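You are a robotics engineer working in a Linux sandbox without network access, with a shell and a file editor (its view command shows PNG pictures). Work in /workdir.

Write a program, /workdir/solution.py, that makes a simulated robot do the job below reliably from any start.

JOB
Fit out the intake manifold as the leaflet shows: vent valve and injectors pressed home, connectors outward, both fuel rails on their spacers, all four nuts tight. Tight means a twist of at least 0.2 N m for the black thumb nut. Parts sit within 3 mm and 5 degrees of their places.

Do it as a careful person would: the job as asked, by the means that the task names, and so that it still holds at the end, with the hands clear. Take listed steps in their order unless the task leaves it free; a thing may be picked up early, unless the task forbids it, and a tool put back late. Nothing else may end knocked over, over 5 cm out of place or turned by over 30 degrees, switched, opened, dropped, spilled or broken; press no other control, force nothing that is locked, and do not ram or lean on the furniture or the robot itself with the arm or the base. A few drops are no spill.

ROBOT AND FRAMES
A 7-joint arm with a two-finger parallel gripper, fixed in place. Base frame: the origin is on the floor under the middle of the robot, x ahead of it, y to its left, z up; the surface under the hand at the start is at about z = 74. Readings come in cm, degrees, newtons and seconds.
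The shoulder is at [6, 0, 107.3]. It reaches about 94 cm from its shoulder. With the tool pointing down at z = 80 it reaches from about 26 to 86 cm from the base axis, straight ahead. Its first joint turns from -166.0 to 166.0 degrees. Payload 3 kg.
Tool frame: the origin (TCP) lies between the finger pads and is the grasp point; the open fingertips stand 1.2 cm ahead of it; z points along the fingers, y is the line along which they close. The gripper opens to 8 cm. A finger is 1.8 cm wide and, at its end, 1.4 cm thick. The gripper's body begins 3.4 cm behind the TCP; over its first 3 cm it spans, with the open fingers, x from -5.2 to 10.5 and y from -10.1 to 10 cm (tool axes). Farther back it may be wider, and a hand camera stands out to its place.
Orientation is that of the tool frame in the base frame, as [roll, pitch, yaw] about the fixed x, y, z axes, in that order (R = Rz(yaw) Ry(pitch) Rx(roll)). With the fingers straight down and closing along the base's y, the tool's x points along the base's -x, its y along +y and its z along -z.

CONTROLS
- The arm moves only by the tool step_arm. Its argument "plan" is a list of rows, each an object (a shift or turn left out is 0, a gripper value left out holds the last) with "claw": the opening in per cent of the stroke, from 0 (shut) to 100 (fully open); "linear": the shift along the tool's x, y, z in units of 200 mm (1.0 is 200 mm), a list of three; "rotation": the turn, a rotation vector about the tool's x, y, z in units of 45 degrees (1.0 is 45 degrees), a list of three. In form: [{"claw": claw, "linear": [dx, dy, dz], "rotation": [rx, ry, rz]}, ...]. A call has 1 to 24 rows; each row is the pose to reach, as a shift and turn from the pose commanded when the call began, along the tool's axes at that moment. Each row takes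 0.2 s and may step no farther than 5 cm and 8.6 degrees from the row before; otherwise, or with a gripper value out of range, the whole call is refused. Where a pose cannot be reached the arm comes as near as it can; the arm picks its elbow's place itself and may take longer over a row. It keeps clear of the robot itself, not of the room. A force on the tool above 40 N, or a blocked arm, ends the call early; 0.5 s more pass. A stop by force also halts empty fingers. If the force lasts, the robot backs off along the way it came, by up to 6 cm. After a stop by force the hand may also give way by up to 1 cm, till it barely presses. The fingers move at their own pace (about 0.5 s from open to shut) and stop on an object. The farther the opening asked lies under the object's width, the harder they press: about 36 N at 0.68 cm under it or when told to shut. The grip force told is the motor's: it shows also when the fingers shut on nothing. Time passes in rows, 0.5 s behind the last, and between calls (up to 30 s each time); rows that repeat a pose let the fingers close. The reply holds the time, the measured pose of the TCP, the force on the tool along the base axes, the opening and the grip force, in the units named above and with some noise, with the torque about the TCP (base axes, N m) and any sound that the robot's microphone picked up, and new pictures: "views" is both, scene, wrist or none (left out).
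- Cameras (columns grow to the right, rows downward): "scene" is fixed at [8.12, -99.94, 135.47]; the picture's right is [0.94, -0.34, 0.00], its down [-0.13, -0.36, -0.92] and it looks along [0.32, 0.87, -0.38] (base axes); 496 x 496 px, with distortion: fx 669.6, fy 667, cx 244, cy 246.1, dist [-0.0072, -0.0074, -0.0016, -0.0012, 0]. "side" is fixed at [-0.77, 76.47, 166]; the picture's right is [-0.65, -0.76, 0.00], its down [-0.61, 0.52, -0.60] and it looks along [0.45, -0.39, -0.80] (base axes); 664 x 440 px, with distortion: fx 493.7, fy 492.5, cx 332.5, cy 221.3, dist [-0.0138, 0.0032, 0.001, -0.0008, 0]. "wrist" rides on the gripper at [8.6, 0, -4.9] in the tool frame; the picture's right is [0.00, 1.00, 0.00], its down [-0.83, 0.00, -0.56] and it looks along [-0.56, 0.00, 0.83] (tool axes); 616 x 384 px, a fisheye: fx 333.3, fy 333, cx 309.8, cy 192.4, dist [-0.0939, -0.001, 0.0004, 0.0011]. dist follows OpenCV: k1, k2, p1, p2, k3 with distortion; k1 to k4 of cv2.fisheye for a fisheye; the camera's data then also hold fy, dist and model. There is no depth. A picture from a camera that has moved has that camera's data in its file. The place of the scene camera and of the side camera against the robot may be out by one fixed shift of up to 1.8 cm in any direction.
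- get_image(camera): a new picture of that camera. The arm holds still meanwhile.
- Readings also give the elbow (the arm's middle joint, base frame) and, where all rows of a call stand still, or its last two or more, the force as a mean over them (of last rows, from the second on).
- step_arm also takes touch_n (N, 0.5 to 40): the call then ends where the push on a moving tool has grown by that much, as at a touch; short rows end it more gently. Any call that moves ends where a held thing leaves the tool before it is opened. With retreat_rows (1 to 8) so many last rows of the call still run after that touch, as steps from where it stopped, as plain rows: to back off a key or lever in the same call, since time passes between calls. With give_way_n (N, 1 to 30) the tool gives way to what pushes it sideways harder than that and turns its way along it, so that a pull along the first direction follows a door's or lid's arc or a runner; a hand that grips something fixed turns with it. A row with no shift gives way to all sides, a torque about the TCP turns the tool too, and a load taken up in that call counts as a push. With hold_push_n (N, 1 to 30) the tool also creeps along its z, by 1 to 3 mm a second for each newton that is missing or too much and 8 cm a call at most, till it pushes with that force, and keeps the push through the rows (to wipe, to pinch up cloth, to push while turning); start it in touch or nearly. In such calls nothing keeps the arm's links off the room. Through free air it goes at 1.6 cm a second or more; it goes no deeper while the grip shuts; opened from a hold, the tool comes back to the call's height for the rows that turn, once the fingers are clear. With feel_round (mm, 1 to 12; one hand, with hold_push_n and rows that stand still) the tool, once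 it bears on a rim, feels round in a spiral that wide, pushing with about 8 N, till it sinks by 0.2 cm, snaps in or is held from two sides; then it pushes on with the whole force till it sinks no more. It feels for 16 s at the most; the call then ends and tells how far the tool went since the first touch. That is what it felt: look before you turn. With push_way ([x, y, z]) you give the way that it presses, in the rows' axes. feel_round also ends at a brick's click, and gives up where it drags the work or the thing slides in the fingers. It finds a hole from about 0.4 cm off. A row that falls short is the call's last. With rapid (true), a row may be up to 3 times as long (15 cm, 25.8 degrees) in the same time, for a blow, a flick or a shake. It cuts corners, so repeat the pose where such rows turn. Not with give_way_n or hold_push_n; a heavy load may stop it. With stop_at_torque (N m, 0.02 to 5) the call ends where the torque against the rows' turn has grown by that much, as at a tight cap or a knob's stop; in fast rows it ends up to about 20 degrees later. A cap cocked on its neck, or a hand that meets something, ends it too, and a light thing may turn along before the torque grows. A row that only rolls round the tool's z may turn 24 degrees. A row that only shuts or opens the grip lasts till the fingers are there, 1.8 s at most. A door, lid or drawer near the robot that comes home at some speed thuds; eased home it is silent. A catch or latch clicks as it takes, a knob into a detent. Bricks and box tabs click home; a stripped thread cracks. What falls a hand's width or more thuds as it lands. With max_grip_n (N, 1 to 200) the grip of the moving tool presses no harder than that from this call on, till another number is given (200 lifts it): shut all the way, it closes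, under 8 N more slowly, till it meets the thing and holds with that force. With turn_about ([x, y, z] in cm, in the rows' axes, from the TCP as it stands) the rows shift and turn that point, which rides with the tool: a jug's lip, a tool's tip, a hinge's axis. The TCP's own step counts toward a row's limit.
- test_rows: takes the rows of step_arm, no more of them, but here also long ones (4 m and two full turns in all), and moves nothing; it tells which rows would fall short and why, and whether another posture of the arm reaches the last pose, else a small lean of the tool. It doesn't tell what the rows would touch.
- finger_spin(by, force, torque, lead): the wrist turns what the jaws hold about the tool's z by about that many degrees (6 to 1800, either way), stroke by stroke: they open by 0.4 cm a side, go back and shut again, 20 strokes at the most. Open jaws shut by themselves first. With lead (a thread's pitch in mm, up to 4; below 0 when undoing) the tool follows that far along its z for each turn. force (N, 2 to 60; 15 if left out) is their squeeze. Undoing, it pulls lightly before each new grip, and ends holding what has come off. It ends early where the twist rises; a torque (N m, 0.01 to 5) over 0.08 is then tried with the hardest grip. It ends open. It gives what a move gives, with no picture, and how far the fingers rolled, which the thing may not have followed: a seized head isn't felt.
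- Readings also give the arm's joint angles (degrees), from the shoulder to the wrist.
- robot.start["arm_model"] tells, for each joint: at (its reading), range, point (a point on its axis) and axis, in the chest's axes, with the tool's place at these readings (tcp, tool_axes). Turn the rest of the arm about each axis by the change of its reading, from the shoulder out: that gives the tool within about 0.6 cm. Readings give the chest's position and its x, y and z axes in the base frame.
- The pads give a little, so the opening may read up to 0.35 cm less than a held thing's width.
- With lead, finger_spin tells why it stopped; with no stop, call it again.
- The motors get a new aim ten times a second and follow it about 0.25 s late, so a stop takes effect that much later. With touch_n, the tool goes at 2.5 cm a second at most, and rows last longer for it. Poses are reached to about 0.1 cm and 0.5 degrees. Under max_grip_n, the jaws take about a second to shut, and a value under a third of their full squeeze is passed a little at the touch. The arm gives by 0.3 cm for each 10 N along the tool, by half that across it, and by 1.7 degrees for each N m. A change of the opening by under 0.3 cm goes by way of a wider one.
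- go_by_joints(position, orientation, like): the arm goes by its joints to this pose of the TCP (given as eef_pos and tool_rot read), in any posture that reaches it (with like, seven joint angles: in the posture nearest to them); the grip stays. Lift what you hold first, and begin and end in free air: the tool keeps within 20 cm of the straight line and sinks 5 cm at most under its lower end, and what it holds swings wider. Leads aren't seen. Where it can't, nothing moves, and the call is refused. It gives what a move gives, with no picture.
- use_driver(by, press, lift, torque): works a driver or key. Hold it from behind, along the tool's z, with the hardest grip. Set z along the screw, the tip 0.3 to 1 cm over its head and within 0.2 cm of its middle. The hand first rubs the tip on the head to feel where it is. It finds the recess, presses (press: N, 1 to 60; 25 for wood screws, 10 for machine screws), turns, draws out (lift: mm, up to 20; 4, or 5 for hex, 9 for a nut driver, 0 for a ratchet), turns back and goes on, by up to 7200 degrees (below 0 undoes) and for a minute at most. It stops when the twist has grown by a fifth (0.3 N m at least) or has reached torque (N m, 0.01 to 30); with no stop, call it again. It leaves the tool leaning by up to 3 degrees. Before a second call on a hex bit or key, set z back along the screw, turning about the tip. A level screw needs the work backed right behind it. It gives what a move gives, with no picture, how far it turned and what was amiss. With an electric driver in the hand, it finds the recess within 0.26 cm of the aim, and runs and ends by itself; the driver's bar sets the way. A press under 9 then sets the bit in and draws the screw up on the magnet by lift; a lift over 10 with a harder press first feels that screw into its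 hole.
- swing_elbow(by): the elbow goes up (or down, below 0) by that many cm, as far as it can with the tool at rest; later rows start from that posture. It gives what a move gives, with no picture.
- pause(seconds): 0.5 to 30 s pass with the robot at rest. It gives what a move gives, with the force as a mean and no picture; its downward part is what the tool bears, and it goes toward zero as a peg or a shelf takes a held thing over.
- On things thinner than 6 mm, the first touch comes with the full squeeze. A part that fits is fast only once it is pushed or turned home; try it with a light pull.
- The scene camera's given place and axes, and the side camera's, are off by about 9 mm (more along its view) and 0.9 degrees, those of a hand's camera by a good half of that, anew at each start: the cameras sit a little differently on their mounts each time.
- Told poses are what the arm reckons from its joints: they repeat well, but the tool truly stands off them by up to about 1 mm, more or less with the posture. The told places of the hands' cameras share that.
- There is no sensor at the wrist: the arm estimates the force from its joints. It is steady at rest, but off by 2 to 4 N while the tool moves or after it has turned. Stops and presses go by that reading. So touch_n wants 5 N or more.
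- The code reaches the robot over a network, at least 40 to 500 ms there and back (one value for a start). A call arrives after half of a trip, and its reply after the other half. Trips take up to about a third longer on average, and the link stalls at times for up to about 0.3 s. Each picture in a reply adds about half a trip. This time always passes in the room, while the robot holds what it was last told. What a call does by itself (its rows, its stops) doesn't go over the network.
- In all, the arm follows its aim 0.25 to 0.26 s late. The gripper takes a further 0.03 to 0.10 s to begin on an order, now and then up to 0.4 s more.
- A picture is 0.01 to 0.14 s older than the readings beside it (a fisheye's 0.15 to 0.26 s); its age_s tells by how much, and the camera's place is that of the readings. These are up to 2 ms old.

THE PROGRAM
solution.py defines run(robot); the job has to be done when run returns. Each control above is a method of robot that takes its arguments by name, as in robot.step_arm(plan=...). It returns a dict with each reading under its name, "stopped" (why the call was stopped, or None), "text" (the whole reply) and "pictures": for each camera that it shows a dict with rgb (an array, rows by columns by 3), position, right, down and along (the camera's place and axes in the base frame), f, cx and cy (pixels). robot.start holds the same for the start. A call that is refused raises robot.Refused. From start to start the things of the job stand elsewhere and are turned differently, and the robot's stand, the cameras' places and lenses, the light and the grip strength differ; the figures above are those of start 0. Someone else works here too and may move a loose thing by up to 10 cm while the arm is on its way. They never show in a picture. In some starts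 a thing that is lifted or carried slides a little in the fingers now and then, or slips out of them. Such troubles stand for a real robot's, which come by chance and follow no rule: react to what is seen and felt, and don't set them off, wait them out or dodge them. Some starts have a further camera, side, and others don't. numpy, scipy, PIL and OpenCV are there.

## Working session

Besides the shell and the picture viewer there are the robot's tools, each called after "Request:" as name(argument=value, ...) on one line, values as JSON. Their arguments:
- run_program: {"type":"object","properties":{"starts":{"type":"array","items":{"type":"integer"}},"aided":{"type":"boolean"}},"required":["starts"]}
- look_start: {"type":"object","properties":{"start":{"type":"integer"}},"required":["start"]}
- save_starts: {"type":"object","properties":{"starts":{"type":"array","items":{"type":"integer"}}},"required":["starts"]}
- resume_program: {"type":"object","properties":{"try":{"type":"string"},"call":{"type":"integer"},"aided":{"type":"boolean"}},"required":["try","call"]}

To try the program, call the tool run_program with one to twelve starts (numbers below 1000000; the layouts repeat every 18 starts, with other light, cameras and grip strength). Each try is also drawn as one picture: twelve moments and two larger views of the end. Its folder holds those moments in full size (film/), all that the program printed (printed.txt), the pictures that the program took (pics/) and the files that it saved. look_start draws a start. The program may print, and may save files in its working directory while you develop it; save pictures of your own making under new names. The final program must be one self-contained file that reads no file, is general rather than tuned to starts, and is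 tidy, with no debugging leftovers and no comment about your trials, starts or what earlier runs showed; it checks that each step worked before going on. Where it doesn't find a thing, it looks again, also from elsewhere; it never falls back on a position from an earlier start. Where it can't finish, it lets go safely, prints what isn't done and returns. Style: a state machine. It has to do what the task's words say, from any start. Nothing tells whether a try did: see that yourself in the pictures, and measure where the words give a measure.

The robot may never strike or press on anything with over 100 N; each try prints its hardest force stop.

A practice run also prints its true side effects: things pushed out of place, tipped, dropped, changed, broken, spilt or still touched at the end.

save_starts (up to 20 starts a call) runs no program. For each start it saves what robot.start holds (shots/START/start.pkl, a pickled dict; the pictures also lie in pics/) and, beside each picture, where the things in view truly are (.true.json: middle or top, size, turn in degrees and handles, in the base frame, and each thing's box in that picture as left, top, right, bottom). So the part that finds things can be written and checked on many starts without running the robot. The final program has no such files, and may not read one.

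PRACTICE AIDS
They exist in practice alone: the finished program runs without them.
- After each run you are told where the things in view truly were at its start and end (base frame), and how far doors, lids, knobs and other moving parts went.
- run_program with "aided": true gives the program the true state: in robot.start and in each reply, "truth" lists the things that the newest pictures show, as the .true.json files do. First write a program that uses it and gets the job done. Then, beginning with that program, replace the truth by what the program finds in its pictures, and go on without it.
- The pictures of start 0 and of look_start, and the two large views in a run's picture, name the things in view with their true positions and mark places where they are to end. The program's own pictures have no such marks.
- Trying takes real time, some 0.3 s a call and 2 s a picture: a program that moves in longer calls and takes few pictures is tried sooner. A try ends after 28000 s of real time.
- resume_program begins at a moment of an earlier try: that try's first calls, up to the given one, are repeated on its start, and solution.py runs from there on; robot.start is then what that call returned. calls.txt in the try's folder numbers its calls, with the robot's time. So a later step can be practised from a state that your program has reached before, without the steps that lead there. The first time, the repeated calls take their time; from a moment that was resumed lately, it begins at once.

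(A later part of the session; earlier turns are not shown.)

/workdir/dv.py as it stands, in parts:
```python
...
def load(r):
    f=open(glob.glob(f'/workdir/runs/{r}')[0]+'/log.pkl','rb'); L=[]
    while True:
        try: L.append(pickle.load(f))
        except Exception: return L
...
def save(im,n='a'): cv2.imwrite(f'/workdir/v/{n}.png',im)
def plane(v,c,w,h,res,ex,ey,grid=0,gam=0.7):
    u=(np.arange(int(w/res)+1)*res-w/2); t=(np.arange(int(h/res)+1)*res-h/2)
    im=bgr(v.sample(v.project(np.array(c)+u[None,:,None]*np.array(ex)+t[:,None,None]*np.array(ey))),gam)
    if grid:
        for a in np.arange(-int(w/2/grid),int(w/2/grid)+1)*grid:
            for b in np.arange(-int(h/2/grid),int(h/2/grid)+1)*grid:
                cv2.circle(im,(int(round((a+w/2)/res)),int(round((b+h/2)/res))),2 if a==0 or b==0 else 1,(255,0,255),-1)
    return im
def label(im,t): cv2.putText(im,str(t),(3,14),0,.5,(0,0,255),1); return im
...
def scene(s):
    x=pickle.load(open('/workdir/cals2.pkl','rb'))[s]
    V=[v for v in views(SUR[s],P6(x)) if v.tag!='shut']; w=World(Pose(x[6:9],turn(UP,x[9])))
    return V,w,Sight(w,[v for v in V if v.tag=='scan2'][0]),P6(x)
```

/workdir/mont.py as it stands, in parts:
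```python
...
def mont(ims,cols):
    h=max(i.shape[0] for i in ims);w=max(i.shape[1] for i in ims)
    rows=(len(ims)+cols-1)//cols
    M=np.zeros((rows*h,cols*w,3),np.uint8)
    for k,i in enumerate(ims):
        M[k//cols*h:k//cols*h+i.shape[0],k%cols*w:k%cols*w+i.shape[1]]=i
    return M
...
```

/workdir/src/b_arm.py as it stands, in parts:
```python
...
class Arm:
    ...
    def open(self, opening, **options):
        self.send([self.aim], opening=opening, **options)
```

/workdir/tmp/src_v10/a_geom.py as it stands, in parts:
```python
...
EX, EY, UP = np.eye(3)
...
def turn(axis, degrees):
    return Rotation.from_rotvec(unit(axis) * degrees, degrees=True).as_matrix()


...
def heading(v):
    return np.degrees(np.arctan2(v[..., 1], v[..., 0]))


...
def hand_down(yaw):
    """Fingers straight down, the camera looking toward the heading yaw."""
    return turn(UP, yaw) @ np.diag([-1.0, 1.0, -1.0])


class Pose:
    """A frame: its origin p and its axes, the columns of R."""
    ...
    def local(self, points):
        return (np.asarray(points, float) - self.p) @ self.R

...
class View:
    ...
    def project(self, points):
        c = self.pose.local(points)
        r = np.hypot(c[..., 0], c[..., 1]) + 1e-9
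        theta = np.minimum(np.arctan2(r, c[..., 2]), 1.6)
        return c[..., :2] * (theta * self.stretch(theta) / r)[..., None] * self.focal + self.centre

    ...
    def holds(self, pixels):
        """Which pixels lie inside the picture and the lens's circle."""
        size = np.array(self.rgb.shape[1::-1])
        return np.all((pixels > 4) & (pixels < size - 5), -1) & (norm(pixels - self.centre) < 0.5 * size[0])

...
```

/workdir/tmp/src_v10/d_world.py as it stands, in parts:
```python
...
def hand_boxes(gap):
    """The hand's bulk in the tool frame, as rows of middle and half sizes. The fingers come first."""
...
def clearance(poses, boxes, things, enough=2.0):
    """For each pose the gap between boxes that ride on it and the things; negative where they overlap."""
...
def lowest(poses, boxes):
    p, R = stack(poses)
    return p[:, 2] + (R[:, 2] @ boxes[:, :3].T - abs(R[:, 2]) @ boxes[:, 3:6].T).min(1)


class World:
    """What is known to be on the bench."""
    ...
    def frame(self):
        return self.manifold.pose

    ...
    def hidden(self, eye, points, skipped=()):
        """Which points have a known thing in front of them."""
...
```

```bash
cd /workdir; cat src/h_hand.py
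```

```text
# ----------------------------------------------------------------------------- skills

EMPTY = 0.9   # fingers closer than this hold nothing
RAIL_WIDTH = 2.19
INJECTOR_WIDTH = 3.505  # over its connector
THREAD = 0.1  # the studs' pitch
TORQUE = 0.23  # N m: what a nut needs, and a margin
LIGHT = 3      # a grip in which a part can turn
FIRM = 28      # a grip that slips on a nut well above that twist
PUSH = {VALVE: 18, INJECTOR: 11, SPACER: 6}
CONNECTOR_GRIPS = [  # openings and poses: on the connector's sides, and from its end across the injector
    (3.2, [Pose([0, 1.8, 4.3], turn(EX, pitch) @ hand_down(yaw)) for pitch in (0, -15) for yaw in (-90, 90)]),
    (4.6, [Pose([0, 0.84, 4.3], turn(EY, pitch) @ hand_down(yaw)) for pitch in range(-40, 41, 10) for yaw in (0, 180)])]


class Hand:
    """Looking, fetching and handling. Each skill checks its outcome and raises Setback if it failed."""

    def __init__(self, arm, sight):
        self.arm, self.sight, self.world = arm, sight, sight.world
        self.planner, self.surveyor = Planner(self.world, arm), Surveyor(sight)
        self.part = self.hold = None  # what is held, and its pose in the tool frame
        self.unsure = False           # whether the part may sit otherwise than that

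    @property
    def droop(self):
        """How much lower than supposed the held part may hang."""
        return 0.7 * self.part.shape.height if self.unsure else 0

    def expect(self, ran=True):
        """Makes sure that the part is still held and that the last move ran."""
        if self.part:
            self.part.pose = self.arm.pose @ self.hold
            if self.arm.gap < EMPTY:
                raise Setback(f"the {self.part.shape.name} slipped out")
        if not ran:
            raise Setback(self.arm.stopped)

    def travel(self, goal, opening=None, **options):
        """Goes to goal by a clear path, untwisting the arm on the way if need be."""
        hold = self.part and self.hold.shifted(self.droop * UP)
        leap = self.planner.leap(goal, self.part, hold)
        if not leap and self.planner.would_lock(goal):
            self.expect(self.arm.glide(self.planner.route(self.planner.hub(), self.arm.gap, self.part, hold)))
            leap = self.planner.leap(goal, self.part, hold)
        if leap:
            self.arm.leap(*leap)
        path = self.planner.route(goal, opening or self.arm.gap, self.part, hold)
        arrived = self.arm.glide(path, step=2.6 if self.part else 4.7, opening=opening, **options)
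        if not arrived and self.arm.gap > EMPTY:
            self.planner.failed.append(goal)
            self.unsure = bool(self.part)
        self.expect(arrived)

    def shift(self, by, **options):
        self.expect(self.arm.move(self.arm.aim.shifted(by), **options))

    def look(self, target, distance, turned=0, lean=8, skipped=()):
        self.travel(self.planner.viewpoint(target, distance, turned, lean, skipped), opening=8, rest=2, look=True)
        return self.arm.view

    def search(self, shape, place):
        """Looks about a place for a part that the world lacks. Tells whether one was found."""
        surveyor, views, lacking = self.surveyor, [], self.surveyor.lacking(shape)
        target = level(place) + (self.world.floor(place + 5 * UP) + 2) * UP
        if shape is RAIL:
            surveyor.find_rail([self.look(target, 40, turned, lean) for turned, lean in ((-70, 17), (0, 40), (0, 0), (70, 17))])
        for distance, turns in ((27, (-70, 70)), (38, (20, -150))) * (shape is not RAIL):
            if surveyor.lacking(shape) == lacking:
                views += [self.look(target, distance, turned, 17) for turned in turns]
                surveyor.find_small(shape, views)
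        return surveyor.lacking(shape) < lacking

    def confirm(self, thing, view):
        """Refines a loose part's pose with a close picture. Tells whether the part is still there."""
        shape, sight = thing.shape, self.sight
        self.world.things.remove(thing)
        for views in [[view, *thing.views[:2]]] + [[view]] * (shape is not RAIL):
            if shape is RAIL:
                pose = self.surveyor.refine_rail(thing.pose, views)
            else:
                kept = sight.fit(shape, thing.pose, views, FREE if len(views) > 1 else RESTING)
                score, pose = self.surveyor.identify(shape, thing.pose(shape.mark), views)
                pose = kept if sight.match(shape, kept, views) > score + 0.05 else pose
            score = sight.match(shape, pose, [view])
            note("confirm", len(views), "%.2f" % score, np.round(thing.pose.apart(pose), 2), shape=shape, pose=pose)  #dev
            if score > 0.45 and (shape is not RAIL or self.surveyor.ears_seen(pose, views) > 0.75):
                thing.pose, thing.views = pose, views
                self.world.things.append(thing)
                return True
        return False

    def measure(self, thing, home):
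        """Measures how a part sits in its seat. Tells whether it is there at all."""
        shape, sight, own = thing.shape, self.sight, [thing]
        if shape is RAIL:
            views = [self.look(home(ear), 21, 0, lean, own) for ear, leans in zip(EARS, ((45, 0), (0, 45))) for lean in leans]
            pose = sight.fit(shape, home, views, (0.5, 0.5, 1.5, 5, 5, 2), own, home.R, (1.0, 0.5, 0.3, 0.15, 0.1))
            score, thing.pose = sight.match(shape, pose, views, own), pose
        else:
            views = [self.look(home(shape.middle), 19, 0, lean, own) for lean in (45, 0)]
            groups = [[home @ Pose(rise * UP, turn(UP, yaw)) for rise in (0, 0.6, 1.2)]
                      for yaw in range(0, 360, 360 if shape.round else 15)]
            pose = sight.fit(shape, home, views, (0.2, 0.2, 0.5, 3, 3, 15), own)
            score, thing.pose = max((sight.match(shape, pose, views, own) + 0.03, pose),
                                    sight.choose(shape, groups, views, (0.2, 0.2, 0.5, 3, 3, 15), 2, own), key=first)
        if shape is INJECTOR:  # its turn is read from above alone, since two pictures may disagree about its place
            upright = Pose(thing.pose.p, turn(UP, heading(thing.pose.R[:, 0])))
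            pose = sight.fit(shape, upright, views[-1:], (0.3, 0.3, 0.2, 2, 2, 15), own, reaches=(0.3, 0.15, 0.1, 0.1))
            thing.pose = thing.pose @ Pose(R=turn(UP, heading(upright.R.T @ pose.R[:, 0])))
        thing.views = views
        note("check %.2f" % score, np.round(home.local(thing.pose.p), 2), np.round(rotvec(home.R.T @ thing.pose.R), 1), shape=shape, pose=thing.pose)  #dev
        return score > 0.45

    def approach(self, thing, grasp):
        """Goes up to a thing and returns a close picture of it."""
        before, points = grasp.pose.shifted(-7 * grasp.pose.axis), thing.pose(thing.shape.points)
        if thing.shape is RAIL:
            thing.views = [self.look(ear, 21, skipped=[thing]) for ear in thing.pose(EARS)]
        if self.world.hidden((before @ CAMERA).p, points[norm(points - grasp.pose.p) < 6], [thing]).mean() > 0.4:
            return self.look(grasp.pose.p, 18, skipped=[thing])
        self.travel(before, opening=grasp.opening, rest=2, look=True)
        return self.arm.view

    def pick(self, thing, grasp):
        """Takes hold of a thing. The opening tells whether it sits in the fingers as planned."""
        arm, before = self.arm, grasp.pose.shifted(-7 * grasp.pose.axis)
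        self.travel(before, opening=grasp.opening, rest=1)
        if arm.move(grasp.pose, step=0.5, rest=1, touch_n=7) or norm(arm.pose.p - grasp.pose.p) < 0.5:
            arm.grip(LIGHT)  # slowly first, lest the thing swing round and flick a neighbour away
            arm.grip()
            if arm.gap > EMPTY:
                hold = top_first(thing.shape, arm.pose.inverse() @ thing.pose)
                self.part, self.hold = thing, squared(RAIL, hold) if thing.shape is RAIL else hold
                self.unsure = abs(arm.gap - RAIL_WIDTH) > 0.12 if thing.shape is RAIL else abs(arm.gap - grasp.width + 0.1) > 0.45
                return
            arm.open(grasp.opening)
        arm.move(before, step=2)
        raise Setback(f"the fingers did not get hold of the {thing.shape.name}")

    def lift(self):
        gap = self.arm.gap
        self.shift(3 * self.planner.way_out(gap, self.part, self.hold), step=0.8)
        self.unsure |= self.arm.gap < gap - 0.5

    def release(self, slack=SLACK):
        """Opens and draws back along the fingers."""
        arm = self.arm
        self.part.pose, self.part.views = arm.pose @ self.hold, ()
        self.part, self.hold, self.unsure = None, None, False
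        arm.open(min(8, arm.gap + 2 * slack))
        arm.move(arm.aim.shifted(-5.5 * arm.aim.axis), step=1.5)

    def put_down(self):
        """Sets the held part down in an open place."""
        goal = self.planner.free_place(self.part, self.hold)
        self.travel(goal.shifted(max(3, 1.5 + self.droop) * UP), rest=1)
        self.arm.move(goal.shifted(0.05 * UP), step=0.35, rest=1, touch_n=9 if self.part.shape is RAIL else 6)
        self.release(0.75)

    def shove(self):
        """Rolls or drags the held rail, stretch by stretch so that the elbow can be kept up, and lets it go."""
        arm, path = self.arm, self.planner.shoving(self.part, self.arm.aim)[1]
        for stretch in (path[k:k + 4] for k in range(0, len(path), 4)):
            arm.raise_elbow()
            clear = self.planner.arm_room(arm.chain.inverse(stretch, arm.joints)[0]).min() > 0.3
            if not (clear and arm.move(*stretch, step=0.7, rest=1, touch_n=15)):
                break
        self.release()

    def see_hold(self, spread):
        """Measures how the part sits in the fingers; its slant may be off by spread degrees."""
        sight, view, shape, own = self.sight, self.arm.picture(), self.part.shape, [self.part]
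        axis = view.tool.R @ self.hold.axis
        across = unit(np.cross(view.tool.R[:, 1], axis))
        axes = np.c_[across, np.cross(axis, across), axis]
        slanted = [view.tool @ pivoted(self.hold, slant(self.hold) + more) for more in range(-spread, spread + 1, 10)]
        if shape is RAIL:  # the pads square it, and nothing in sight marks its length
            poses = [sight.fit(shape, pose, [view], (0.01, 0.07, 0.5, 0.3, 10, 0.01), own, axes) for pose in slanted]
            score, pose = max(((sight.match(shape, pose, [view], own), pose) for pose in poses), key=first)
            pose = pose @ Pose(EX * (pose.local(view.tool(0.6 * UP)) - self.hold.local(0.6 * UP)))
        else:
            groups = [[pose.shifted(x * across + z * axis) for x in (-0.5, 0, 0.5) for z in (-1, -0.5, 0, 0.5, 1)] for pose in slanted]
            score, pose = sight.choose(shape, groups, [view], (0.3, 0.1, 0.5, 3, 10, 8), 3, own, axes)
            options = [(score - 0.06 * abs(across @ (pose.p - view.tool(self.hold.p))), pose)]
            for give, credit in [(10, 0.04)] + [(0.5, 0.1)] * (shape in (SPACER, NUT) and spread < 30):  # a stub's slant shows poorly
                kept = sight.fit(shape, view.tool @ self.hold, [view], (0.07, 0.1, 0.5, 3, give, 8), own, axes, (0.3, 0.15, 0.1, 0.1))
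                options.append((sight.match(shape, kept, [view], own) + credit, kept))
            if shape is NUT:  # it may have been taken up lying otherwise than it seemed to
                options.append(self.surveyor.tumble(shape, view.tool(self.hold(shape.mark)), [view], 0.03, own))
            score, pose = max(options, key=first)
            askew = wrap(2 * heading(pose.R.T @ view.tool.R[:, 1]) - 180) / 2
            if shape is INJECTOR and abs(askew) < 13 and abs(self.arm.width - INJECTOR_WIDTH) < 0.028:
                pose = pose @ Pose(R=turn(UP, askew))  # the connector's end lies flat on a pad
        note("hold %.2f" % score, np.round(view.tool.local(pose(GRIP_HEIGHT[shape] * UP)), 2), "slant %.1f" % slant(view.tool.inverse() @ pose), np.round(self.hold.apart(view.tool.inverse() @ pose), 2), shape=shape, pose=pose)  #dev
        if score < 0.45:
            raise Setback(f"the {shape.name} does not sit in the fingers as it should")
        self.part.pose, self.hold = pose, view.tool.inverse() @ pose

    def right(self, degrees):
        """Turns the held part between the pads to about this slant."""
        start, *path = self.planner.stroke(self.part, self.hold, degrees)
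        self.travel(start, rest=1)
        if 0.05 < INJECTOR_WIDTH - self.arm.width < 0.9:
            raise Setback("the injector is about to roll out of the fingers")
        self.arm.send([self.arm.aim] * 3, opening=0, max_grip_n=LIGHT)
        self.arm.move(*path, step=0.5, rest=1, touch_n=14)
        self.arm.grip()
        self.hold = pivoted(self.hold, degrees)
        clear = self.arm.aim.shifted(0.8 * self.world.frame.R[:, 0])
        self.expect(self.arm.move(clear, Pose(level(clear.p) + start.p * UP, clear.R), step=1.5, rest=3, look=True))
        self.see_hold(40)

    def line_up(self, placing):
        """Holds the part just over its seat. Returns the tool pose at which it will be home."""
        seat, goal, world = placing.seat, placing.pose, self.world
        above = (seat.depth + 0.9) * UP
        self.travel(goal.shifted(above + 1.5 * UP))
        for _ in range(4):
            self.expect(self.arm.move(goal.shifted(above), step=0.8, rest=3, look=True))
            self.see_hold(20)
            frame = self.sight.fit(MANIFOLD, world.frame, [self.arm.view], (0.15, 0.15, 0.03, 0.01, 0.01, 0.1),
                                   [world.manifold], reaches=(0.25, 0.12, 0.1))
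            before, goal = goal, aligned(seat.shape, self.hold, frame @ seat.pose, goal)
            note("line up", np.round(frame(seat.pose.p) - world.frame(seat.pose.p), 2), np.round(before.apart(goal), 2))  #dev
            if self.planner.room([goal], hand_boxes(self.arm.gap)[2:], [self.part])[0] < 0 or angle(goal.axis, -UP) > 62:
                raise Setback(f"the {seat.shape.name} has shifted in the fingers")
            if np.all(np.array(before.apart(goal)) < (0.6, 4)):
                self.expect(self.arm.move(goal.shifted(above - 0.4 * UP), step=0.3, rest=1))
                note("line err", np.round(self.arm.pose.p - goal.p - above + 0.4 * UP, 2), np.round(rotvec(self.arm.pose.R @ goal.R.T), 2))  #dev
                return goal
        raise Setback(f"the {seat.shape.name} does not keep still in the fingers")

    def feel_in(self):
        self.arm.move(self.arm.aim, rest=3, hold_push_n=8, feel_round=4, push_way=(-self.arm.aim.R[2]).tolist())
        note("felt")  #dev
        self.expect()

    def insert(self, goal, seat):
        """Lowers the part into its bore or onto its stud, feeling for the way if need be. Tells whether it went in."""
        def height():
            return arm.pose.p[2] - goal.p[2]

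        def centred():
            return norm(level(arm.pose.p - goal.p)) < (0.6 if shape is SPACER else 0.35)

        arm, shape, sounds = self.arm, seat.shape, len(self.arm.sounds)
        ran = arm.move(goal.shifted((seat.depth - (0.7 if shape is NUT else 0.95)) * UP), step=0.15, rest=1, touch_n=5)
        self.expect()
        if not ran and height() > seat.depth - 0.6:
            self.feel_in()
        if shape in (VALVE, INJECTOR):
            self.press(PUSH[shape])
            return len(arm.sounds) > sounds or (height() < 0.1 and centred())
        if shape is SPACER:
            arm.move(arm.aim.shifted((goal.p[2] + 0.1 - arm.aim.p[2]) * UP), step=0.3, rest=1, touch_n=8)
            return height() < 3.5 and centred()
        return height() < 1.2 and centred()

    def thread(self, home, radius):
        """Lowers a rail in circles onto the tips of its studs. Tells whether both have found its ears."""
        arm, rail, goal = self.arm, self.part, home @ self.hold.inverse()
        self.expect(arm.move(goal.shifted(2.8 * UP), step=0.3, rest=2))
        goal = goal.shifted((arm.aim.p - arm.pose.p) * UP)
        rows = [goal.turned(turn(UP, 3.5 * radius * np.sin(0.63 * k)), goal.p).shifted(radius * turn(UP, 52 * k)[0] + z * UP)
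                for k, z in enumerate(np.linspace(2.25, 1.8, 21))]
        arm.send(rows + [goal.shifted(1.8 * UP)] * 3, look=True, touch_n=18)
        self.expect()
        self.see_hold(10)
        note("circled", np.round(home.local(rail.pose(EARS)) - EARS, 2).tolist())  #dev
        flat = Pose(level(rail.pose.p) + (home.p[2] + 1.7) * UP, turn(UP, heading(rail.pose.R[:, 0])))
        arm.move(flat @ self.hold.inverse(), step=0.1, rest=3, look=True, touch_n=18)
        self.expect()
        self.see_hold(10)
        note("levelled", np.round(home.local(rail.pose(EARS)) - EARS, 2).tolist(), arm.force)  #dev
        if (rail.pose(EARS) - home(EARS))[:, 2].max() < 2.05:
            return True
        self.shift(1.6 * UP, step=0.3)
        return False

    def lay(self, goal):
        """Lays a rail on its spacers. It would jam on one stud alone, so it is threaded on both first."""
        def height():
            return self.part.middle[2] - home(RAIL.middle)[2]

        home = goal @ self.hold
        if not any(self.thread(home, radius) for radius in (0.2, 0.25, 0.45, 0.65)):
            return False
        self.arm.move(self.arm.aim.shifted((0.1 - height()) * UP), step=0.15, rest=1, touch_n=8)
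        self.expect()
        if height() > 0.5:
            self.feel_in()
        return height() < 0.5

    def press(self, force):
        """Pushes down, by small steps, until the push has grown to this force."""
        arm = self.arm
        for _ in range(20):
            if arm.force[2] > force:
                return
            self.shift(-np.clip((force - arm.force[2]) / 45, 0.08, 0.25) * UP, rest=2)
        raise Setback("the part gives way")

    def straddle(self, thing, point, preferred=()):
        """Sets the fingers about a fitted part: with a preferred grip, or else from above at point. Returns their opening."""
        plain = [(2 * thing.shape.radius + 1.3, [Pose(point, self.world.frame.R @ hand_down(yaw) @ turn(EY, pitch))
                                                 for yaw in range(0, 360, 15) for pitch in {-lean, lean}])
                 for lean in ((0,) if thing.shape is NUT else (0, 20, 35))]
        opening, goal = self.planner.straddling([*preferred, *plain], [thing] + [self.world.manifold] * (thing.shape is not INJECTOR))
        self.travel(goal.shifted(2.5 * UP), opening=opening, rest=1)
        self.expect(self.arm.move(goal, step=0.5, rest=1, touch_n=7))
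        return opening

    def adjust(self, thing, home):
        """Takes a fitted part from above, turns it as its seat wants and presses it home."""
        arm, shape = self.arm, thing.shape
        upright = Pose(level(home.p) + thing.pose.p * UP, turn(UP, heading(thing.pose.R[:, 0])))
        stiff = shape is INJECTOR and thing.seat.fast  # then it turns only by its connector, or once it is eased out
        self.straddle(thing, upright((shape.height if shape is INJECTOR else GRIP_HEIGHT[shape]) * UP),
                      [(opening, [upright @ pose for pose in poses]) for opening, poses in CONNECTOR_GRIPS if stiff])
        arm.grip()
        if stiff and arm.pose.p[2] > home.p[2] + shape.height - 1:
            self.shift(0.6 * UP, step=0.15, rest=1)
        if not shape.round:
            arm.move(arm.aim.turned(home.R @ upright.R.T, home.p), rest=2)
            arm.move(arm.aim.shifted(level(arm.pose.p - arm.aim.p)), rest=2)
        self.press(PUSH[shape])
        arm.open(arm.gap + 2 * SLACK)
        self.shift(4 * UP, step=1.5)

    def tighten(self, nut, home):
        """Runs a nut down its stud, then turns on until a firm grip slips on it. Tells whether it came tight."""
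        def centre():
            if arm.gap < 1.5 * NUT.radius:
                raise Setback("the nut is not on its stud")
            arm.open(opening, max_grip_n=200)
            self.expect(arm.move(Pose(point, swing(arm.aim.axis, -UP) @ arm.aim.R), step=0.5, rest=1))

        arm, point, tight = self.arm, home(GRIP_HEIGHT[NUT] * UP), False
        opening = self.straddle(nut, point)
        arm.grip(LIGHT)
        centre()
        degrees = 360 * np.clip(nut.pose.p[2] - home.p[2] + 0.3, 0.1, 1.2) / THREAD
        while degrees > 30 and not tight:
            reply = arm.call("finger_spin", by=min(degrees, 1800), force=FIRM if degrees < 900 else 15, torque=TORQUE, lead=10 * THREAD)
            reached = re.search(r"about ([0-9.]+) N m|rose to the torque", arm.stopped or "")
            tight = bool(reached) and float(reached[1] or TORQUE) >= TORQUE
            degrees -= max(reply.get("fingers rolled", 0), 300)
            note("spun", tight, reply.get("fingers rolled"), arm.stopped, np.round(arm.pose.p - point, 2))  #dev
            centre()
        arm.move(arm.aim @ Pose(R=turn(UP, min(0, arm.chain.high[6] - 100 - arm.joints[6]))))
        arm.grip(FIRM)
        arm.move(arm.aim @ Pose(R=turn(UP, 80)))
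        arm.open(opening)
        self.shift(5 * UP, step=1.5)
        return tight
```

```bash
cd /workdir; cat > q1.py <<'E'
from dv import *
V,w,si,m=scene(2)
print(w.frame.p, heading(w.frame.R[:,0]))
ims=[]
for v in V:
    e=w.frame.local(v.pose.p)
    p=w.frame([2,6.2,3])
    if v.holds(v.project(p)) and not w.hidden(v.pose.p,np.array([p]))[0]:
        print(v.tag,e)
        ims.append(label(plane(v,w.frame([1,6,3]),10,8,0.025,w.frame.R[:,0],-w.frame.R[:,1],grid=1,gam=.5),v.tag+str(np.round(e))))
save(mont(ims,3),'a')
E
python3 q1.py; cat mont.py
```

```text
[57.92 28.2  74.  ] -45.05347551168363
cal0 [-14.53   1.51  36.97]
cal2 [ 4.98  7.83 40.97]
sur2 [-25.91   5.48  34.06]
sur3 [-3.69  3.81 34.07]
import pickle,cv2,numpy as np,sys
def mont(ims,cols):
    h=max(i.shape[0] for i in ims);w=max(i.shape[1] for i in ims)
    rows=(len(ims)+cols-1)//cols
    M=np.zeros((rows*h,cols*w,3),np.uint8)
    for k,i in enumerate(ims):
        M[k//cols*h:k//cols*h+i.shape[0],k%cols*w:k%cols*w+i.shape[1]]=i
    return M
if __name__=='__main__':
  for cam in ['side','scene','wrist']:
    for g in range(2):
        ims=[]
        for s in range(9*g,9*g+9):
            d=pickle.load(open(f'shots/{s}/start.pkl','rb'))
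            im=d['pictures'][cam]['rgb'][:,:,::-1].copy()
            cv2.putText(im,str(s),(5,25),0,1,(0,0,255),2)
            ims.append(im)
        cv2.imwrite(f'v/{cam}{g}.png',mont(ims,3))
```

View /workdir/v/a.png

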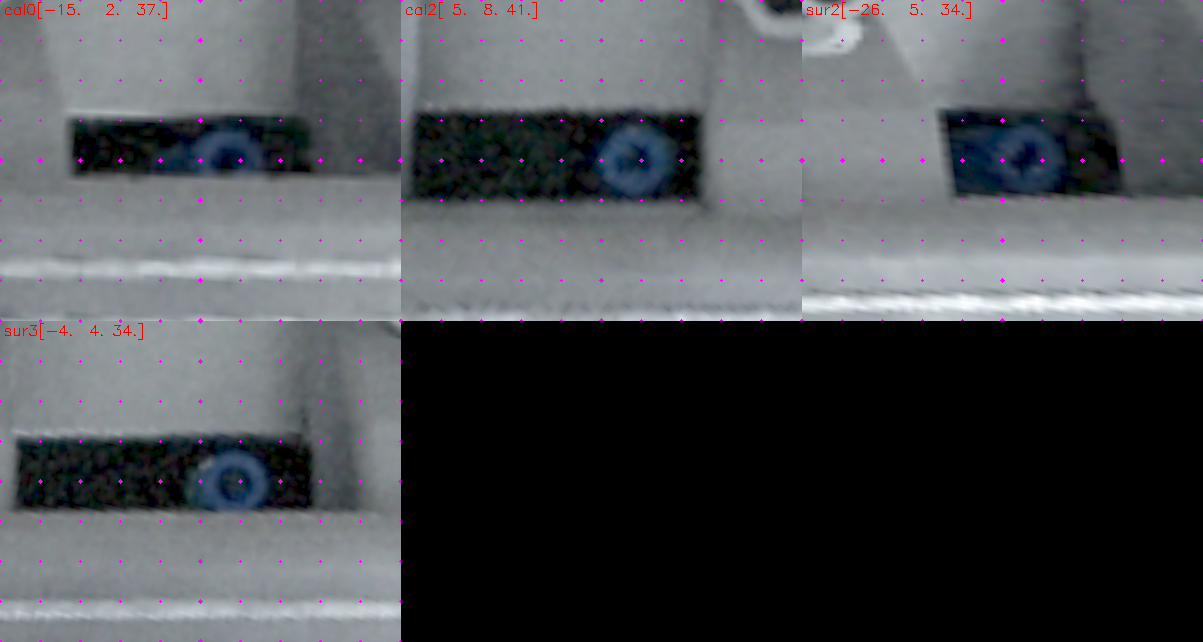

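```bash
cd /workdir; cat > q2.py <<'E'
from dv import *
w=World(Pose())
rng=np.random.default_rng(0)
boxes=hand_boxes(1.65)
def poses(X):
    out=[]
    for yaw,pitch,roll,x,z,h in X:
        R=hand_down(yaw)@turn(EY,pitch)@turn(EX,roll)
        out.append(Pose(np.array([1.85,6.0,h])-R@np.array([x,0,z]),R))
    return out
lo=np.array([-180,-70,-40,-.8,0,2.0]); hi=np.array([180,70,40,.8,1.15,2.9])
X=rng.uniform(lo,hi,(30000,6))
for it in range(8):
    P=poses(X); g=np.minimum(clearance(P,boxes,w.things),lowest(P,boxes))
    k=np.argsort(-g)[:200]; print(it,g[k[0]].round(2),X[k[0]])
    X=np.clip(np.repeat(X[k],25,0)+rng.normal(size=(5000,6))*(hi-lo)*0.04*0.75**it,lo,hi)
E
python3 q2.py
cat > q3.py <<'E'
import glob,json,numpy as np
for d in sorted(glob.glob('runs/039_start2*')+glob.glob('runs/040_start2*')):
    fs=sorted(glob.glob(d+'/pics/*_wrist.json'),key=lambda f:int(f.split('/')[-1].split('_')[0]))
    out=[]
    for f in fs:
        j=json.load(open(f)); lean=np.degrees(np.arccos(-j['along'][2]))
        if min(abs(lean-l) for l in (17,27,37,47))<0.45 and j['position'][2]>96: out.append(f.split('/')[-1][:3])
    print(d[-3:],len(fs),out)
E
python3 q3.py
```

```text
0 -0.86 [33.41 25.03 38.05  0.03  1.08  2.77]
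1 -0.71 [-139.95   -5.04  -29.42   -0.62    1.02    2.8 ]
2 -0.66 [-142.2    -2.84  -30.89   -0.76    1.1     2.73]
3 -0.64 [38.56  9.32 32.96  0.47  1.15  2.88]
4 -0.59 [-140.08   -1.88  -32.64   -0.7     1.15    2.82]
5 -0.58 [-140.37   -1.96  -33.49   -0.7     1.15    2.81]
6 -0.57 [-141.46   -2.15  -33.7    -0.7     1.14    2.86]
7 -0.56 [-142.81   -2.48  -35.15   -0.7     1.15    2.88]
206 171 ['037', '040', '282', '284', '324', '326', '372', '374']
207 169 ['039', '042', '242', '244', '309', '311', '351', '354']
208 175 ['213', '215', '263', '266', '324', '326', '386', '388']
209 176 ['064', '067', '205', '207', '221', '224', '280', '283', '331', '333', '376', '378', '398', '400']
210 170 ['037', '040', '076', '079', '089', '092', '290', '292', '334', '337']
211 166 ['195', '197', '243', '245', '294', '296', '335', '337']
212 165 ['038', '041', '360', '362']
213 170 ['293', '295', '334', '336', '348', '350']
214 176 ['040', '043', '059', '062', '378', '380']
215 176 ['175', '178', '221', '223', '264', '266', '306', '308', '352', '354', '536', '538', '659', '661']
216 175 ['148', '150', '234', '236', '278', '281', '328', '330', '348', '350', '388', '390']
217 168 ['220', '222', '265', '267', '331', '333']
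218 130 ['215', '218', '236', '239', '369', '371']
219 170 ['039', '042', '278', '280', '338', '341']
220 167 ['031', '034', '203', '205', '247', '249', '291', '293', '333', '335']
221 167 ['038', '041', '317', '319', '390', '392']
222 176 ['035', '038', '053', '056', '375', '377', '596', '598']
223 173 ['039', '042', '074', '076', '300', '303', '362', '364']
```

```bash
cd /workdir; cat src/b_arm.py | sed -n '55,170p'; grep -n "slipped out" runs/038_start*/log.txt | head -20
```

```text
            q += step * np.minimum(1, 20 / (np.abs(step).max(1, keepdims=True) + 1e-9))
            q[:, 3] = np.maximum(q[:, 3], self.low[3])
        spare = np.outer(4 + 8 * np.cos(np.radians(q[:, 4])) ** 2, np.arange(7) == 3)  # won by swinging the folded elbow out
        room = np.minimum(q - self.low, self.high + spare - q)
        strain = np.sum(np.maximum(0, 1 - room / 30) ** 2, 1) + ramp(q[:, 3] - self.high[3], -6, 6)
        return q, np.where((np.abs(miss).max(1) < 2e-3) & (room.min(1) > 6), strain, np.inf)


class Arm:
    """Sends the tool along poses given in the base frame, and keeps the latest readings."""

    def __init__(self, robot):
        self.robot = robot
        self.chain = Kinematics(robot.start)
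        self.mount = Pose()
        self.sounds = []  # snaps and pops not yet attended to, each with the tool's place
        self.read(robot.start)
        self.aim = self.pose

    def read(self, reply):
        self.pose = Pose(reply["eef_pos"], Rotation.from_euler("xyz", reply["tool_rot"], degrees=True).as_matrix())
        self.joints = np.array(reply["joint angles"], float)
        self.force = np.array(reply.get("mean force", reply["wrist_force"]), float)
        self.gap = reply["finger_gap"]
        self.squeeze = reply["grip_force"]
        self.width = self.gap + 0.0013 * self.squeeze  # allowing for the pads' give
        self.stopped = reply["stopped"] or next((key for key in reply if key.startswith("out of reach")), None)
        self.sounds += [(sound, self.pose.p) for sound in re.findall("snap|pop", reply.get("heard") or "")]
        picture = reply.get("pictures", {}).get("wrist")
        self.view = View(picture, self.pose, self.gap, self.mount) if picture else None

    def call(self, control, **arguments):
        """Any control that leaves the tool at a pose of its own choosing."""
        reply = getattr(self.robot, control)(**arguments)
        self.read(reply)
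        self.aim = self.pose
        return reply

    def picture(self):
        if self.view is None:
            picture = self.robot.get_image(camera="wrist")["pictures"]["wrist"]
            self.view = View(picture, self.pose, self.gap, self.mount)
        return self.view

    def send(self, rows, opening=None, look=False, **options):
        """One row for each pose. Tells whether all rows ran."""
        while rows:
            count = len(rows) if len(rows) <= 24 else min(24, len(rows) - 3)
            batch, rows, start = rows[:count], rows[count:], self.aim
            plan = [{"linear": (start.local(o.p) / 20).round(6).tolist(),
                     "rotation": (rotvec(start.R.T @ o.R) / 45).round(6).tolist()} for o in batch]
            if opening is not None:
                plan[0]["claw"] = float(np.clip(opening / 8 * 100, 0, 100))
            self.read(self.robot.step_arm(plan=plan, views="wrist" if look and not rows else "none", **options))
            free = not rows and norm(self.force) < 4 and batch[-1].apart(self.pose)[0] > 0.25
            self.aim = self.pose if free or self.stopped or "hold_push_n" in options else batch[-1]
            if self.stopped:
                return False
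        return True

    def move(self, *poses, step=4.5, rest=0, **options):
        """Straight from pose to pose, by step cm a row at the most, then so many rows at rest."""
        rows, last = [], self.aim
        for pose in poses:
            distance, degrees = last.apart(pose)
            count = int(np.ceil(max(distance / step, degrees / 8.3, 1e-6)))
            rows += [last.toward(pose, (k + 1) / count) for k in range(count)]
            last = pose
        return self.send(rows + [last] * rest, **options)

    def glide(self, path, step=4.7, rest=0, **options):
        """Along a finely divided path, easing in and out and round its corners."""
        path = [self.aim] + path
        ways = np.diff(stack(path)[0], axis=0)
        bends = np.r_[0, norm(np.diff(ways / (norm(ways)[:, None] + 0.05), axis=0)) ** 2]
        cost = [max(d / step, a / 8.2) for d, a in (a.apart(b) for a, b in zip(path, path[1:]))]
        done = np.r_[0, np.cumsum(cost + 0.3 * (bends + np.roll(bends, -1)) + 1e-9)]
        pace = np.r_[0.55, np.ones(max(0, int(np.ceil(done[-1] - 1.35)))), 0.6, 0.2]
        marks = np.interp(np.cumsum(pace) / pace.sum() * done[-1], done, np.arange(len(path)))
        rows = [path[int(m)].toward(path[min(int(m) + 1, len(path) - 1)], m % 1) for m in marks[:-1]]
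        return self.send(rows + [path[-1]] * (1 + rest), **options)

    def sweep(self, goal):
        """A path to goal as the joints would go, rising evenly, and its postures; no path if goal is out of reach."""
        q, strain = self.chain.inverse([self.aim, goal])
        q[0, 6] = self.joints[6] + wrap(q[0, 6] - self.joints[6])
        postures = np.linspace(*q, 50)
        p, R = self.chain.forward(postures)[:2]
        p[:, 2] = np.linspace(self.aim.p[2], goal.p[2], 50)
        return ([self.aim, *map(Pose, p[1:-1], R[1:-1]), goal] if np.isfinite(strain[1]) else None), postures

    def leap(self, pose, posture):
        """Goes to a pose by the joints, if the arm can."""
        with contextlib.suppress(self.robot.Refused):
            self.call("go_by_joints", position=pose.p.tolist(), like=posture.tolist(),
                      orientation=Rotation.from_matrix(pose.R).as_euler("xyz", degrees=True).tolist())

    def raise_elbow(self):
        if abs(self.joints[2]) > 25:
            with contextlib.suppress(self.robot.Refused):
                self.call("swing_elbow", by=12)

    def grip(self, force=200, **options):
        self.send([self.aim], opening=0, max_grip_n=force, **options)

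    def open(self, opening, **options):
        self.send([self.aim], opening=opening, **options)


runs/038_start193/log.txt:422:SETBACK the injector slipped out
runs/038_start193/log.txt:504:SETBACK the spacer slipped out
runs/038_start193/log.txt:716:SETBACK the fuel rail slipped out
runs/038_start193/log.txt:1044:SETBACK the nut slipped out
runs/038_start194/log.txt:85:SETBACK the injector slipped out
runs/038_start194/log.txt:755:SETBACK the nut slipped out
runs/038_start198/log.txt:451:SETBACK the injector slipped out
runs/038_start198/log.txt:993:SETBACK the nut slipped out
runs/038_start201/log.txt:538:SETBACK the spacer slipped out
runs/038_start203/log.txt:152:SETBACK the injector slipped out
runs/038_start205/log.txt:420:SETBACK the injector slipped out
runs/038_start205/log.txt:571:SETBACK the spacer slipped out
runs/038_start205/log.txt:765:SETBACK the fuel rail slipped out
runs/038_start205/log.txt:918:SETBACK the nut slipped out
```

```bash
cd /workdir; cat > q4.py <<'E'
import glob,json,numpy as np,sys
for d in sys.argv[1:]:
    C=[l.split() for l in open(d+'/calls.txt')]
    t=np.r_[0,[float(c[1]) for c in C]]; dt=np.diff(t); kind=[c[3] for c in C]
    fs=sorted(glob.glob(d+'/pics/*_wrist.json'),key=lambda f:int(f.split('/')[-1].split('_')[0]))
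    ns=[int(f.split('/')[-1][:3]) for f in fs]
    print(d, len(C), ns[-1], kind.count('go_by_joints'), kind.count('finger_spin'))
    print(ns[:24]); print([(i+1,round(x,1),k[0]) for i,(x,k) in enumerate(zip(dt,kind))][:60])
E
python3 q4.py runs/039_start206; sed -n 1,12p runs/038_start193/log.txt | cut -c1-200;  sed -n 410,432p runs/038_start193/log.txt | cut -c1-200
```

```text
runs/039_start206 699 762 26 16
[0, 1, 2, 4, 7, 8, 9, 11, 12, 14, 15, 17, 18, 20, 21, 37, 40, 41, 51, 66, 67, 69, 85, 87]
[(1, np.float64(2.6), 's'), (2, np.float64(2.6), 's'), (3, np.float64(3.8), 's'), (4, np.float64(5.0), 's'), (5, np.float64(1.2), 's'), (6, np.float64(3.5), 's'), (7, np.float64(5.1), 's'), (8, np.float64(2.6), 's'), (9, np.float64(2.7), 's'), (10, np.float64(2.6), 's'), (11, np.float64(2.7), 's'), (12, np.float64(2.7), 's'), (13, np.float64(2.6), 's'), (14, np.float64(2.5), 's'), (15, np.float64(33.2), 's'), (16, np.float64(2.2), 's'), (17, np.float64(3.6), 's'), (18, np.float64(2.3), 's'), (19, np.float64(1.3), 's'), (20, np.float64(1.5), 's'), (21, np.float64(5.9), 's'), (22, np.float64(2.6), 's'), (23, np.float64(0.9), 's'), (24, np.float64(1.4), 's'), (25, np.float64(3.5), 'g'), (26, np.float64(1.6), 's'), (27, np.float64(3.8), 'g'), (28, np.float64(1.6), 's'), (29, np.float64(3.7), 's'), (30, np.float64(2.6), 's'), (31, np.float64(3.6), 's'), (32, np.float64(2.3), 's'), (33, np.float64(1.3), 's'), (34, np.float64(1.4), 's'), (35, np.float64(6.0), 's'), (36, np.float64(1.6), 's'), (37, np.float64(1.3), 's'), (38, np.float64(2.0), 's'), (39, np.float64(8.6), 's'), (40, np.float64(1.2), 's'), (41, np.float64(1.2), 's'), (42, np.float64(1.2), 's'), (43, np.float64(1.2), 's'), (44, np.float64(1.2), 's'), (45, np.float64(1.2), 's'), (46, np.float64(1.2), 's'), (47, np.float64(1.4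), 's'), (48, np.float64(1.4), 's'), (49, np.float64(2.6), 's'), (50, np.float64(2.7), 's'), (51, np.float64(4.9), 's'), (52, np.float64(3.2), 'g'), (53, np.float64(1.4), 's'), (54, np.float64(3.6), 's'), (55, np.float64(2.1), 's'), (56, np.float64(1.3), 's'), (57, np.float64(1.4), 's'), (58, np.float64(7.0), 's'), (59, np.float64(5.4), 's'), (60, np.float64(1.8), 's')]
== LOCATE  t=0
  #1 10P  t=3/5(4.8) p=[39.42, -27.99, 114.91] F=[0.0, -1.2, -0.2] gap=7.99/0  
  #2 10P  t=6/9(4.1) p=[49.09, -5.37, 112.06] F=[-0.5, -0.5, 0.5] gap=7.99/0  
  #3 14P  t=10/14(4.4) p=[50.8, 1.14, 105.7] F=[1.0, -1.5, 1.4] gap=7.99/0  
  #4 22  t=16/17(3.6) p=[49.72, -11.88, 105.72] F=[-3.0, 1.3, -0.9] gap=7.99/0  
  #5 3P  t=17/21(3.9) p=[49.77, -11.96, 105.68] F=[-2.2, 0.7, 0.5] gap=7.99/0  
  #6 14P  t=21/25(4.0) p=[53.22, -6.33, 106.47] F=[-3.5, 1.5, -0.4] gap=7.99/0  
  #7 24P  t=27/31(5.8) p=[37.57, -5.53, 102.68] F=[0.1, -0.2, 1.2] gap=7.99/0  
  #8 9P  t=31/38(6.5) p=[39.24, 6.09, 103.48] F=[-1.0, -0.8, -0.9] gap=7.99/0  
  #9 10P  t=34/42(4.4) p=[46.04, 29.26, 103.57] F=[-0.1, 0.0, 0.8] gap=7.99/0  
  #10 10P  t=37/48(5.5) p=[68.28, 20.65, 103.16] F=[-0.9, -0.1, -0.4] gap=7.99/0  
  #11 10P  t=40/53(5.1) p=[71.28, -5.86, 103.46] F=[-2.1, -1.1, 0.3] gap=7.99/0  
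  #277 5P  t=847/1272(2.7) p=[44.46, -0.36, 92.56] F=[3.8, -3.4, 0.4] gap=7.97/0  
check 0.75 [ 0.   -0.04 -0.13] [-0.3  0.2 -0.4] at [ -5.6 -11.    8.2] t0 TRUE [ 0.05 -0.08 -0.07] t0 y-90.0/90
== CHOOSE injector t=847
== PICK injector t=847
  #278 15P  t=852/1281(5.2) p=[63.52, 31.47, 82.56] F=[-0.7, -0.5, 0.0] gap=3.42/0  
confirm 3 0.79 [0.06 0.04] at [-36.   10.9   0.9] t89 TRUE [-0.01 -0.07  0.08] t90 y-21.0/153
grasp c9.1 w1.9/3.4 False [-37.4  12.3   1.4] h158 p0 r0
  #279 4  t=856/1286(1.7) p=[63.52, 31.47, 82.57] F=[-0.4, -0.5, 0.1] gap=3.42/0  
  #280 15 {'touch_n': 7} t=860/1288(2.3) p=[63.46, 31.44, 75.55] F=[0.3, -1.0, -0.4] gap=3.42/0  
  #281 1 {'max_grip_n': 3} t=862/1290(1.6) p=[63.47, 31.44, 75.57] F=[0.6, -1.3, -0.4] gap=1.86/4  
  #282 1 {'max_grip_n': 200} t=863/1291(1.2) p=[63.46, 31.44, 75.57] F=[0.5, -1.3, -0.3] gap=1.79/21  
  #283 4  t=865/1293(1.9) p=[65.03, 31.4, 78.19] F=[0.0, -0.1, -0.2] gap=0.87/0  
SETBACK the injector slipped out
== RECOVER injector t=865
  #284 1  t=866/1294(0.9) p=[65.05, 31.4, 78.21] F=[0.3, 0.1, -0.4] gap=1.81/0  
  #285 4  t=868/1295(1.2) p=[65.0, 31.43, 83.64] F=[2.5, -0.6, 0.0] gap=1.81/0  
== SEARCH injector t=868
  #286 go_by_joints  t=872/1297(2.1) p=[62.67, 30.81, 94.75] F=[3.0, -3.5, 0.1] gap=1.81/0  
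  #287 5P  t=874/1300(3.2) p=[62.7, 30.82, 94.71] F=[2.5, -2.9, 0.0] gap=7.99/0  
  #288 go_by_joints  t=878/1303(2.1) p=[63.61, 28.95, 94.69] F=[0.9, 0.3, -1.2] gap=7.99/0  
  #289 5P  t=880/1306(2.9) p=[63.7, 28.99, 94.8] F=[1.2, 1.7, -0.8] gap=7.99/0  
== CHOOSE injector t=880
== PICK injector t=880
```

```bash
cd /workdir; cat > q3.py <<'E'
import glob,json,numpy as np
from PIL import Image, ImageDraw
ds=sorted(glob.glob('runs/039_start2*')+glob.glob('runs/040_start2*'))[-10:]
M=Image.new('RGB',(7*220,len(ds)*150))
for r,d in enumerate(ds):
    fs=sorted(glob.glob(d+'/pics/*_wrist.json'),key=lambda f:int(f.split('/')[-1].split('_')[0]))
    out=[]
    for f in fs:
        j=json.load(open(f)); lean=np.degrees(np.arccos(-j['along'][2]))
        if min(abs(lean-l) for l in (17,27,37,47))<0.45 and j['position'][2]>96: out.append(f)
    for c,f in enumerate(out[::2]):
        im=Image.open(f[:-4]+'png').crop((134,72,486,312)).resize((218,148),Image.LANCZOS)
        ImageDraw.Draw(im).text((2,2),d[-3:]+' '+f.split('/')[-1][:3],fill='yellow')
        M.paste(im,(c*220,r*150))
M.save('tmp/sr.png')
E
python3 q3.py
cat > q4.py <<'E'
import glob,json,numpy as np,sys
for d in sys.argv[1:]:
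    C=[l.split() for l in open(d+'/calls.txt')]
    t=np.r_[0,[float(c[1]) for c in C]]; dt=np.diff(t); kind=[c[3][0] for c in C]
    b=np.percentile(dt,2)
    print(d,'base %.1f'%b)
    for i in range(6,len(C)-6):
        if dt[i]<b+0.55 and abs(dt[i+1]-b-0.6)<0.25 and 'g' in kind[i+2:i+6]:
            print('  ',i+1,' '.join('%.1f%s'%(x-b+0.8,k.strip('s')) for x,k in zip(dt[i-6:i],kind[i-6:i])),'|',' '.join('%.1f%s'%(x-b+0.8,k.strip('s')) for x,k in zip(dt[i:i+6],kind[i:i+6])))
E
python3 q4.py runs/039_start215 runs/040_start222
```

```text
runs/039_start215 base 0.9
   58 4.4 1.6 1.4 2.6 1.1 1.2 | 1.2 1.2 2.5 1.4 4.3 2.5g
   142 3.6 2.2 1.3 1.4 4.1 2.6 | 0.9 1.4 2.5 3.8g 1.6 3.4
   168 1.4 2.8 1.1 1.2 1.2 1.1 | 1.2 1.2 2.1 1.4 2.4 2.6g
   183 3.5 1.8 1.3 1.4 4.7 2.6 | 0.9 1.4 4.2 3.7g 1.6 4.4
   206 7.0 2.0 1.6 1.5 1.4 2.8 | 1.1 1.2 1.2 1.4 1.3 4.6g
   207 2.0 1.6 1.5 1.4 2.8 1.1 | 1.2 1.2 1.4 1.3 4.6g 1.6
   208 1.6 1.5 1.4 2.8 1.1 1.2 | 1.2 1.4 1.3 4.6g 1.6 2.8g
   223 3.6 1.7 1.3 1.4 3.4 2.6 | 0.8 1.4 2.6 4.0g 1.5 3.5
   247 1.6 1.4 2.7 1.2 1.2 1.1 | 1.2 1.2 1.7 1.4 4.3 2.7g
   262 3.6 1.6 1.3 1.4 2.1 2.6 | 1.0 1.3 3.1 3.8g 1.6 4.2g
   288 1.6 1.4 2.7 1.2 1.2 1.1 | 1.2 1.2 1.7 1.4 5.3 3.0g
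   304 3.6 1.7 0.8 1.4 4.9 2.5 | 1.0 1.4 3.8g 1.6 3.8g 1.6
   345 1.5 6.3 1.6 1.3 2.8 3.8 | 0.9 1.4 2.5 2.8g 1.6 3.2
   465 1.5 1.4 1.2 5.4 1.7 3.1 | 1.0 1.4 4.3 2.7 2.9 3.0g
   476 3.0g 1.6 4.8 2.4 3.5 1.8 | 0.8 1.4 4.8 0.9 1.4 4.1g
   479 2.4 3.5 1.8 0.8 1.4 4.8 | 0.9 1.4 4.1g 1.6 3.6g 1.6
   514 25.0f 1.3 1.0 2.1 1.4 2.6 | 1.0 1.3 3.4g 1.6 2.7 4.4
   582 36.0f 0.8 1.0 0.7 1.4 2.6 | 1.0 1.3 2.7 3.2 7.5g 2.2
   595 3.6 2.5 1.3 1.4 4.1 2.6 | 0.9 1.4 6.0g 1.5 3.8g 1.6
   614 6.8 3.2 1.6 1.5 1.7 5.8 | 1.0 1.4 2.6g 1.3 1.8 2.3
   651 11.5f 0.8 1.0 0.8 1.1 2.6 | 0.8 1.4 3.0g 1.6 2.8 3.2
   669 11.3f 0.8 1.0 0.8 1.3 2.6 | 0.8 1.4 3.9 3.1 3.1 2.6g
   701 2.3 0.9 1.0 11.2f 0.8 1.0 | 0.8 1.3 2.6 1.4 1.4 3.9g
runs/040_start222 base 0.9
   23 1.8 1.2 1.5 6.8 1.2 2.6 | 0.9 1.4 3.5 3.6g 1.6 4.3
   37 1.8 1.3 1.4 6.5 1.2 2.6 | 1.0 1.4 4.2 3.5g 1.6 4.1
   57 2.4 5.6 1.2 1.1 1.2 1.2 | 1.2 1.2 1.7 1.4 2.4 2.3g
   86 1.2 1.6 1.4 2.3 2.5 1.2 | 1.2 1.2 1.4 1.4 2.5 2.4g
   87 1.6 1.4 2.3 2.5 1.2 1.2 | 1.2 1.4 1.4 2.5 2.4g 1.6
   206 1.6 1.4 2.8 1.2 1.1 1.2 | 1.2 1.2 1.2 1.4 1.4 2.5g
   207 1.4 2.8 1.2 1.1 1.2 1.2 | 1.2 1.2 1.4 1.4 2.5g 1.6
   208 2.8 1.2 1.1 1.2 1.2 1.2 | 1.2 1.4 1.4 2.5g 1.6 2.7
   232 1.6 1.4 2.8 1.2 1.2 1.2 | 1.1 1.6 1.4 2.1 4.4g 1.6
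   242 4.4g 1.6 2.2 1.7 1.0 1.2 | 1.2 1.2 1.1 1.4 1.2 4.4g
   244 2.2 1.7 1.0 1.2 1.2 1.2 | 1.1 1.4 1.2 4.4g 1.6 4.5g
   281 2.2 7.2 4.2 1.5 1.4 2.8 | 1.2 1.2 1.2 1.4 1.4 3.3g
   282 7.2 4.2 1.5 1.4 2.8 1.2 | 1.2 1.2 1.4 1.4 3.3g 1.6
   283 4.2 1.5 1.4 2.8 1.2 1.2 | 1.2 1.4 1.4 3.3g 1.6 4.2g
   326 3.6 1.8 1.2 1.5 6.3 2.6 | 1.0 1.3 2.3 3.7g 1.6 4.6
   363 1.6 1.4 2.8 1.2 1.1 1.2 | 1.2 1.2 2.2 1.4 4.1 4.1g
   432 1.1 1.6 1.4 1.8 10.6 1.0 | 1.0 1.4 4.7 3.7g 1.6 3.3
   490 1.4 1.1 5.5 1.7 1.4 3.7 | 0.9 1.4 3.6g 1.6 3.2 2.8
   513 1.6 1.4 1.1 5.5 1.5 3.4 | 0.9 1.4 3.3g 2.2 4.3g 1.6
   536 1.6 1.2 1.2 7.4 1.2 2.6 | 1.0 1.4 4.1 3.4g 1.6 3.6
   571 24.5f 1.3 1.0 1.6 1.4 2.6 | 1.0 1.4 3.2g 1.6 2.8 6.8
   605 60.5f 0.8 1.0 65.8f 0.8 1.0 | 0.8 1.2 2.5 1.0 1.4 4.1g
   608 65.8f 0.8 1.0 0.8 1.2 2.5 | 1.0 1.4 4.1g 1.8 4.1g 1.6
   641 60.9f 0.8 1.0 35.3f 0.8 0.9 | 0.8 1.2 2.6 1.0 1.4 3.5g
   644 35.3f 0.8 0.9 0.8 1.2 2.6 | 1.0 1.4 3.5g 1.6 3.5 5.3
   713 11.9f 0.8 0.9 0.8 1.7 2.6 | 1.0 1.4 4.4g 1.6 3.6 4.2g
   730 2.2 1.0 1.0 11.5f 1.3 0.9 | 0.8 1.2 2.6 1.0 1.3 5.3g
   733 11.5f 1.3 0.9 0.8 1.2 2.6 | 1.0 1.3 5.3g 1.6 4.2g 1.6
   749 2.3 0.9 1.0 11.8f 1.2 1.0 | 0.8 1.2 2.6 0.9 1.4 3.1g
```

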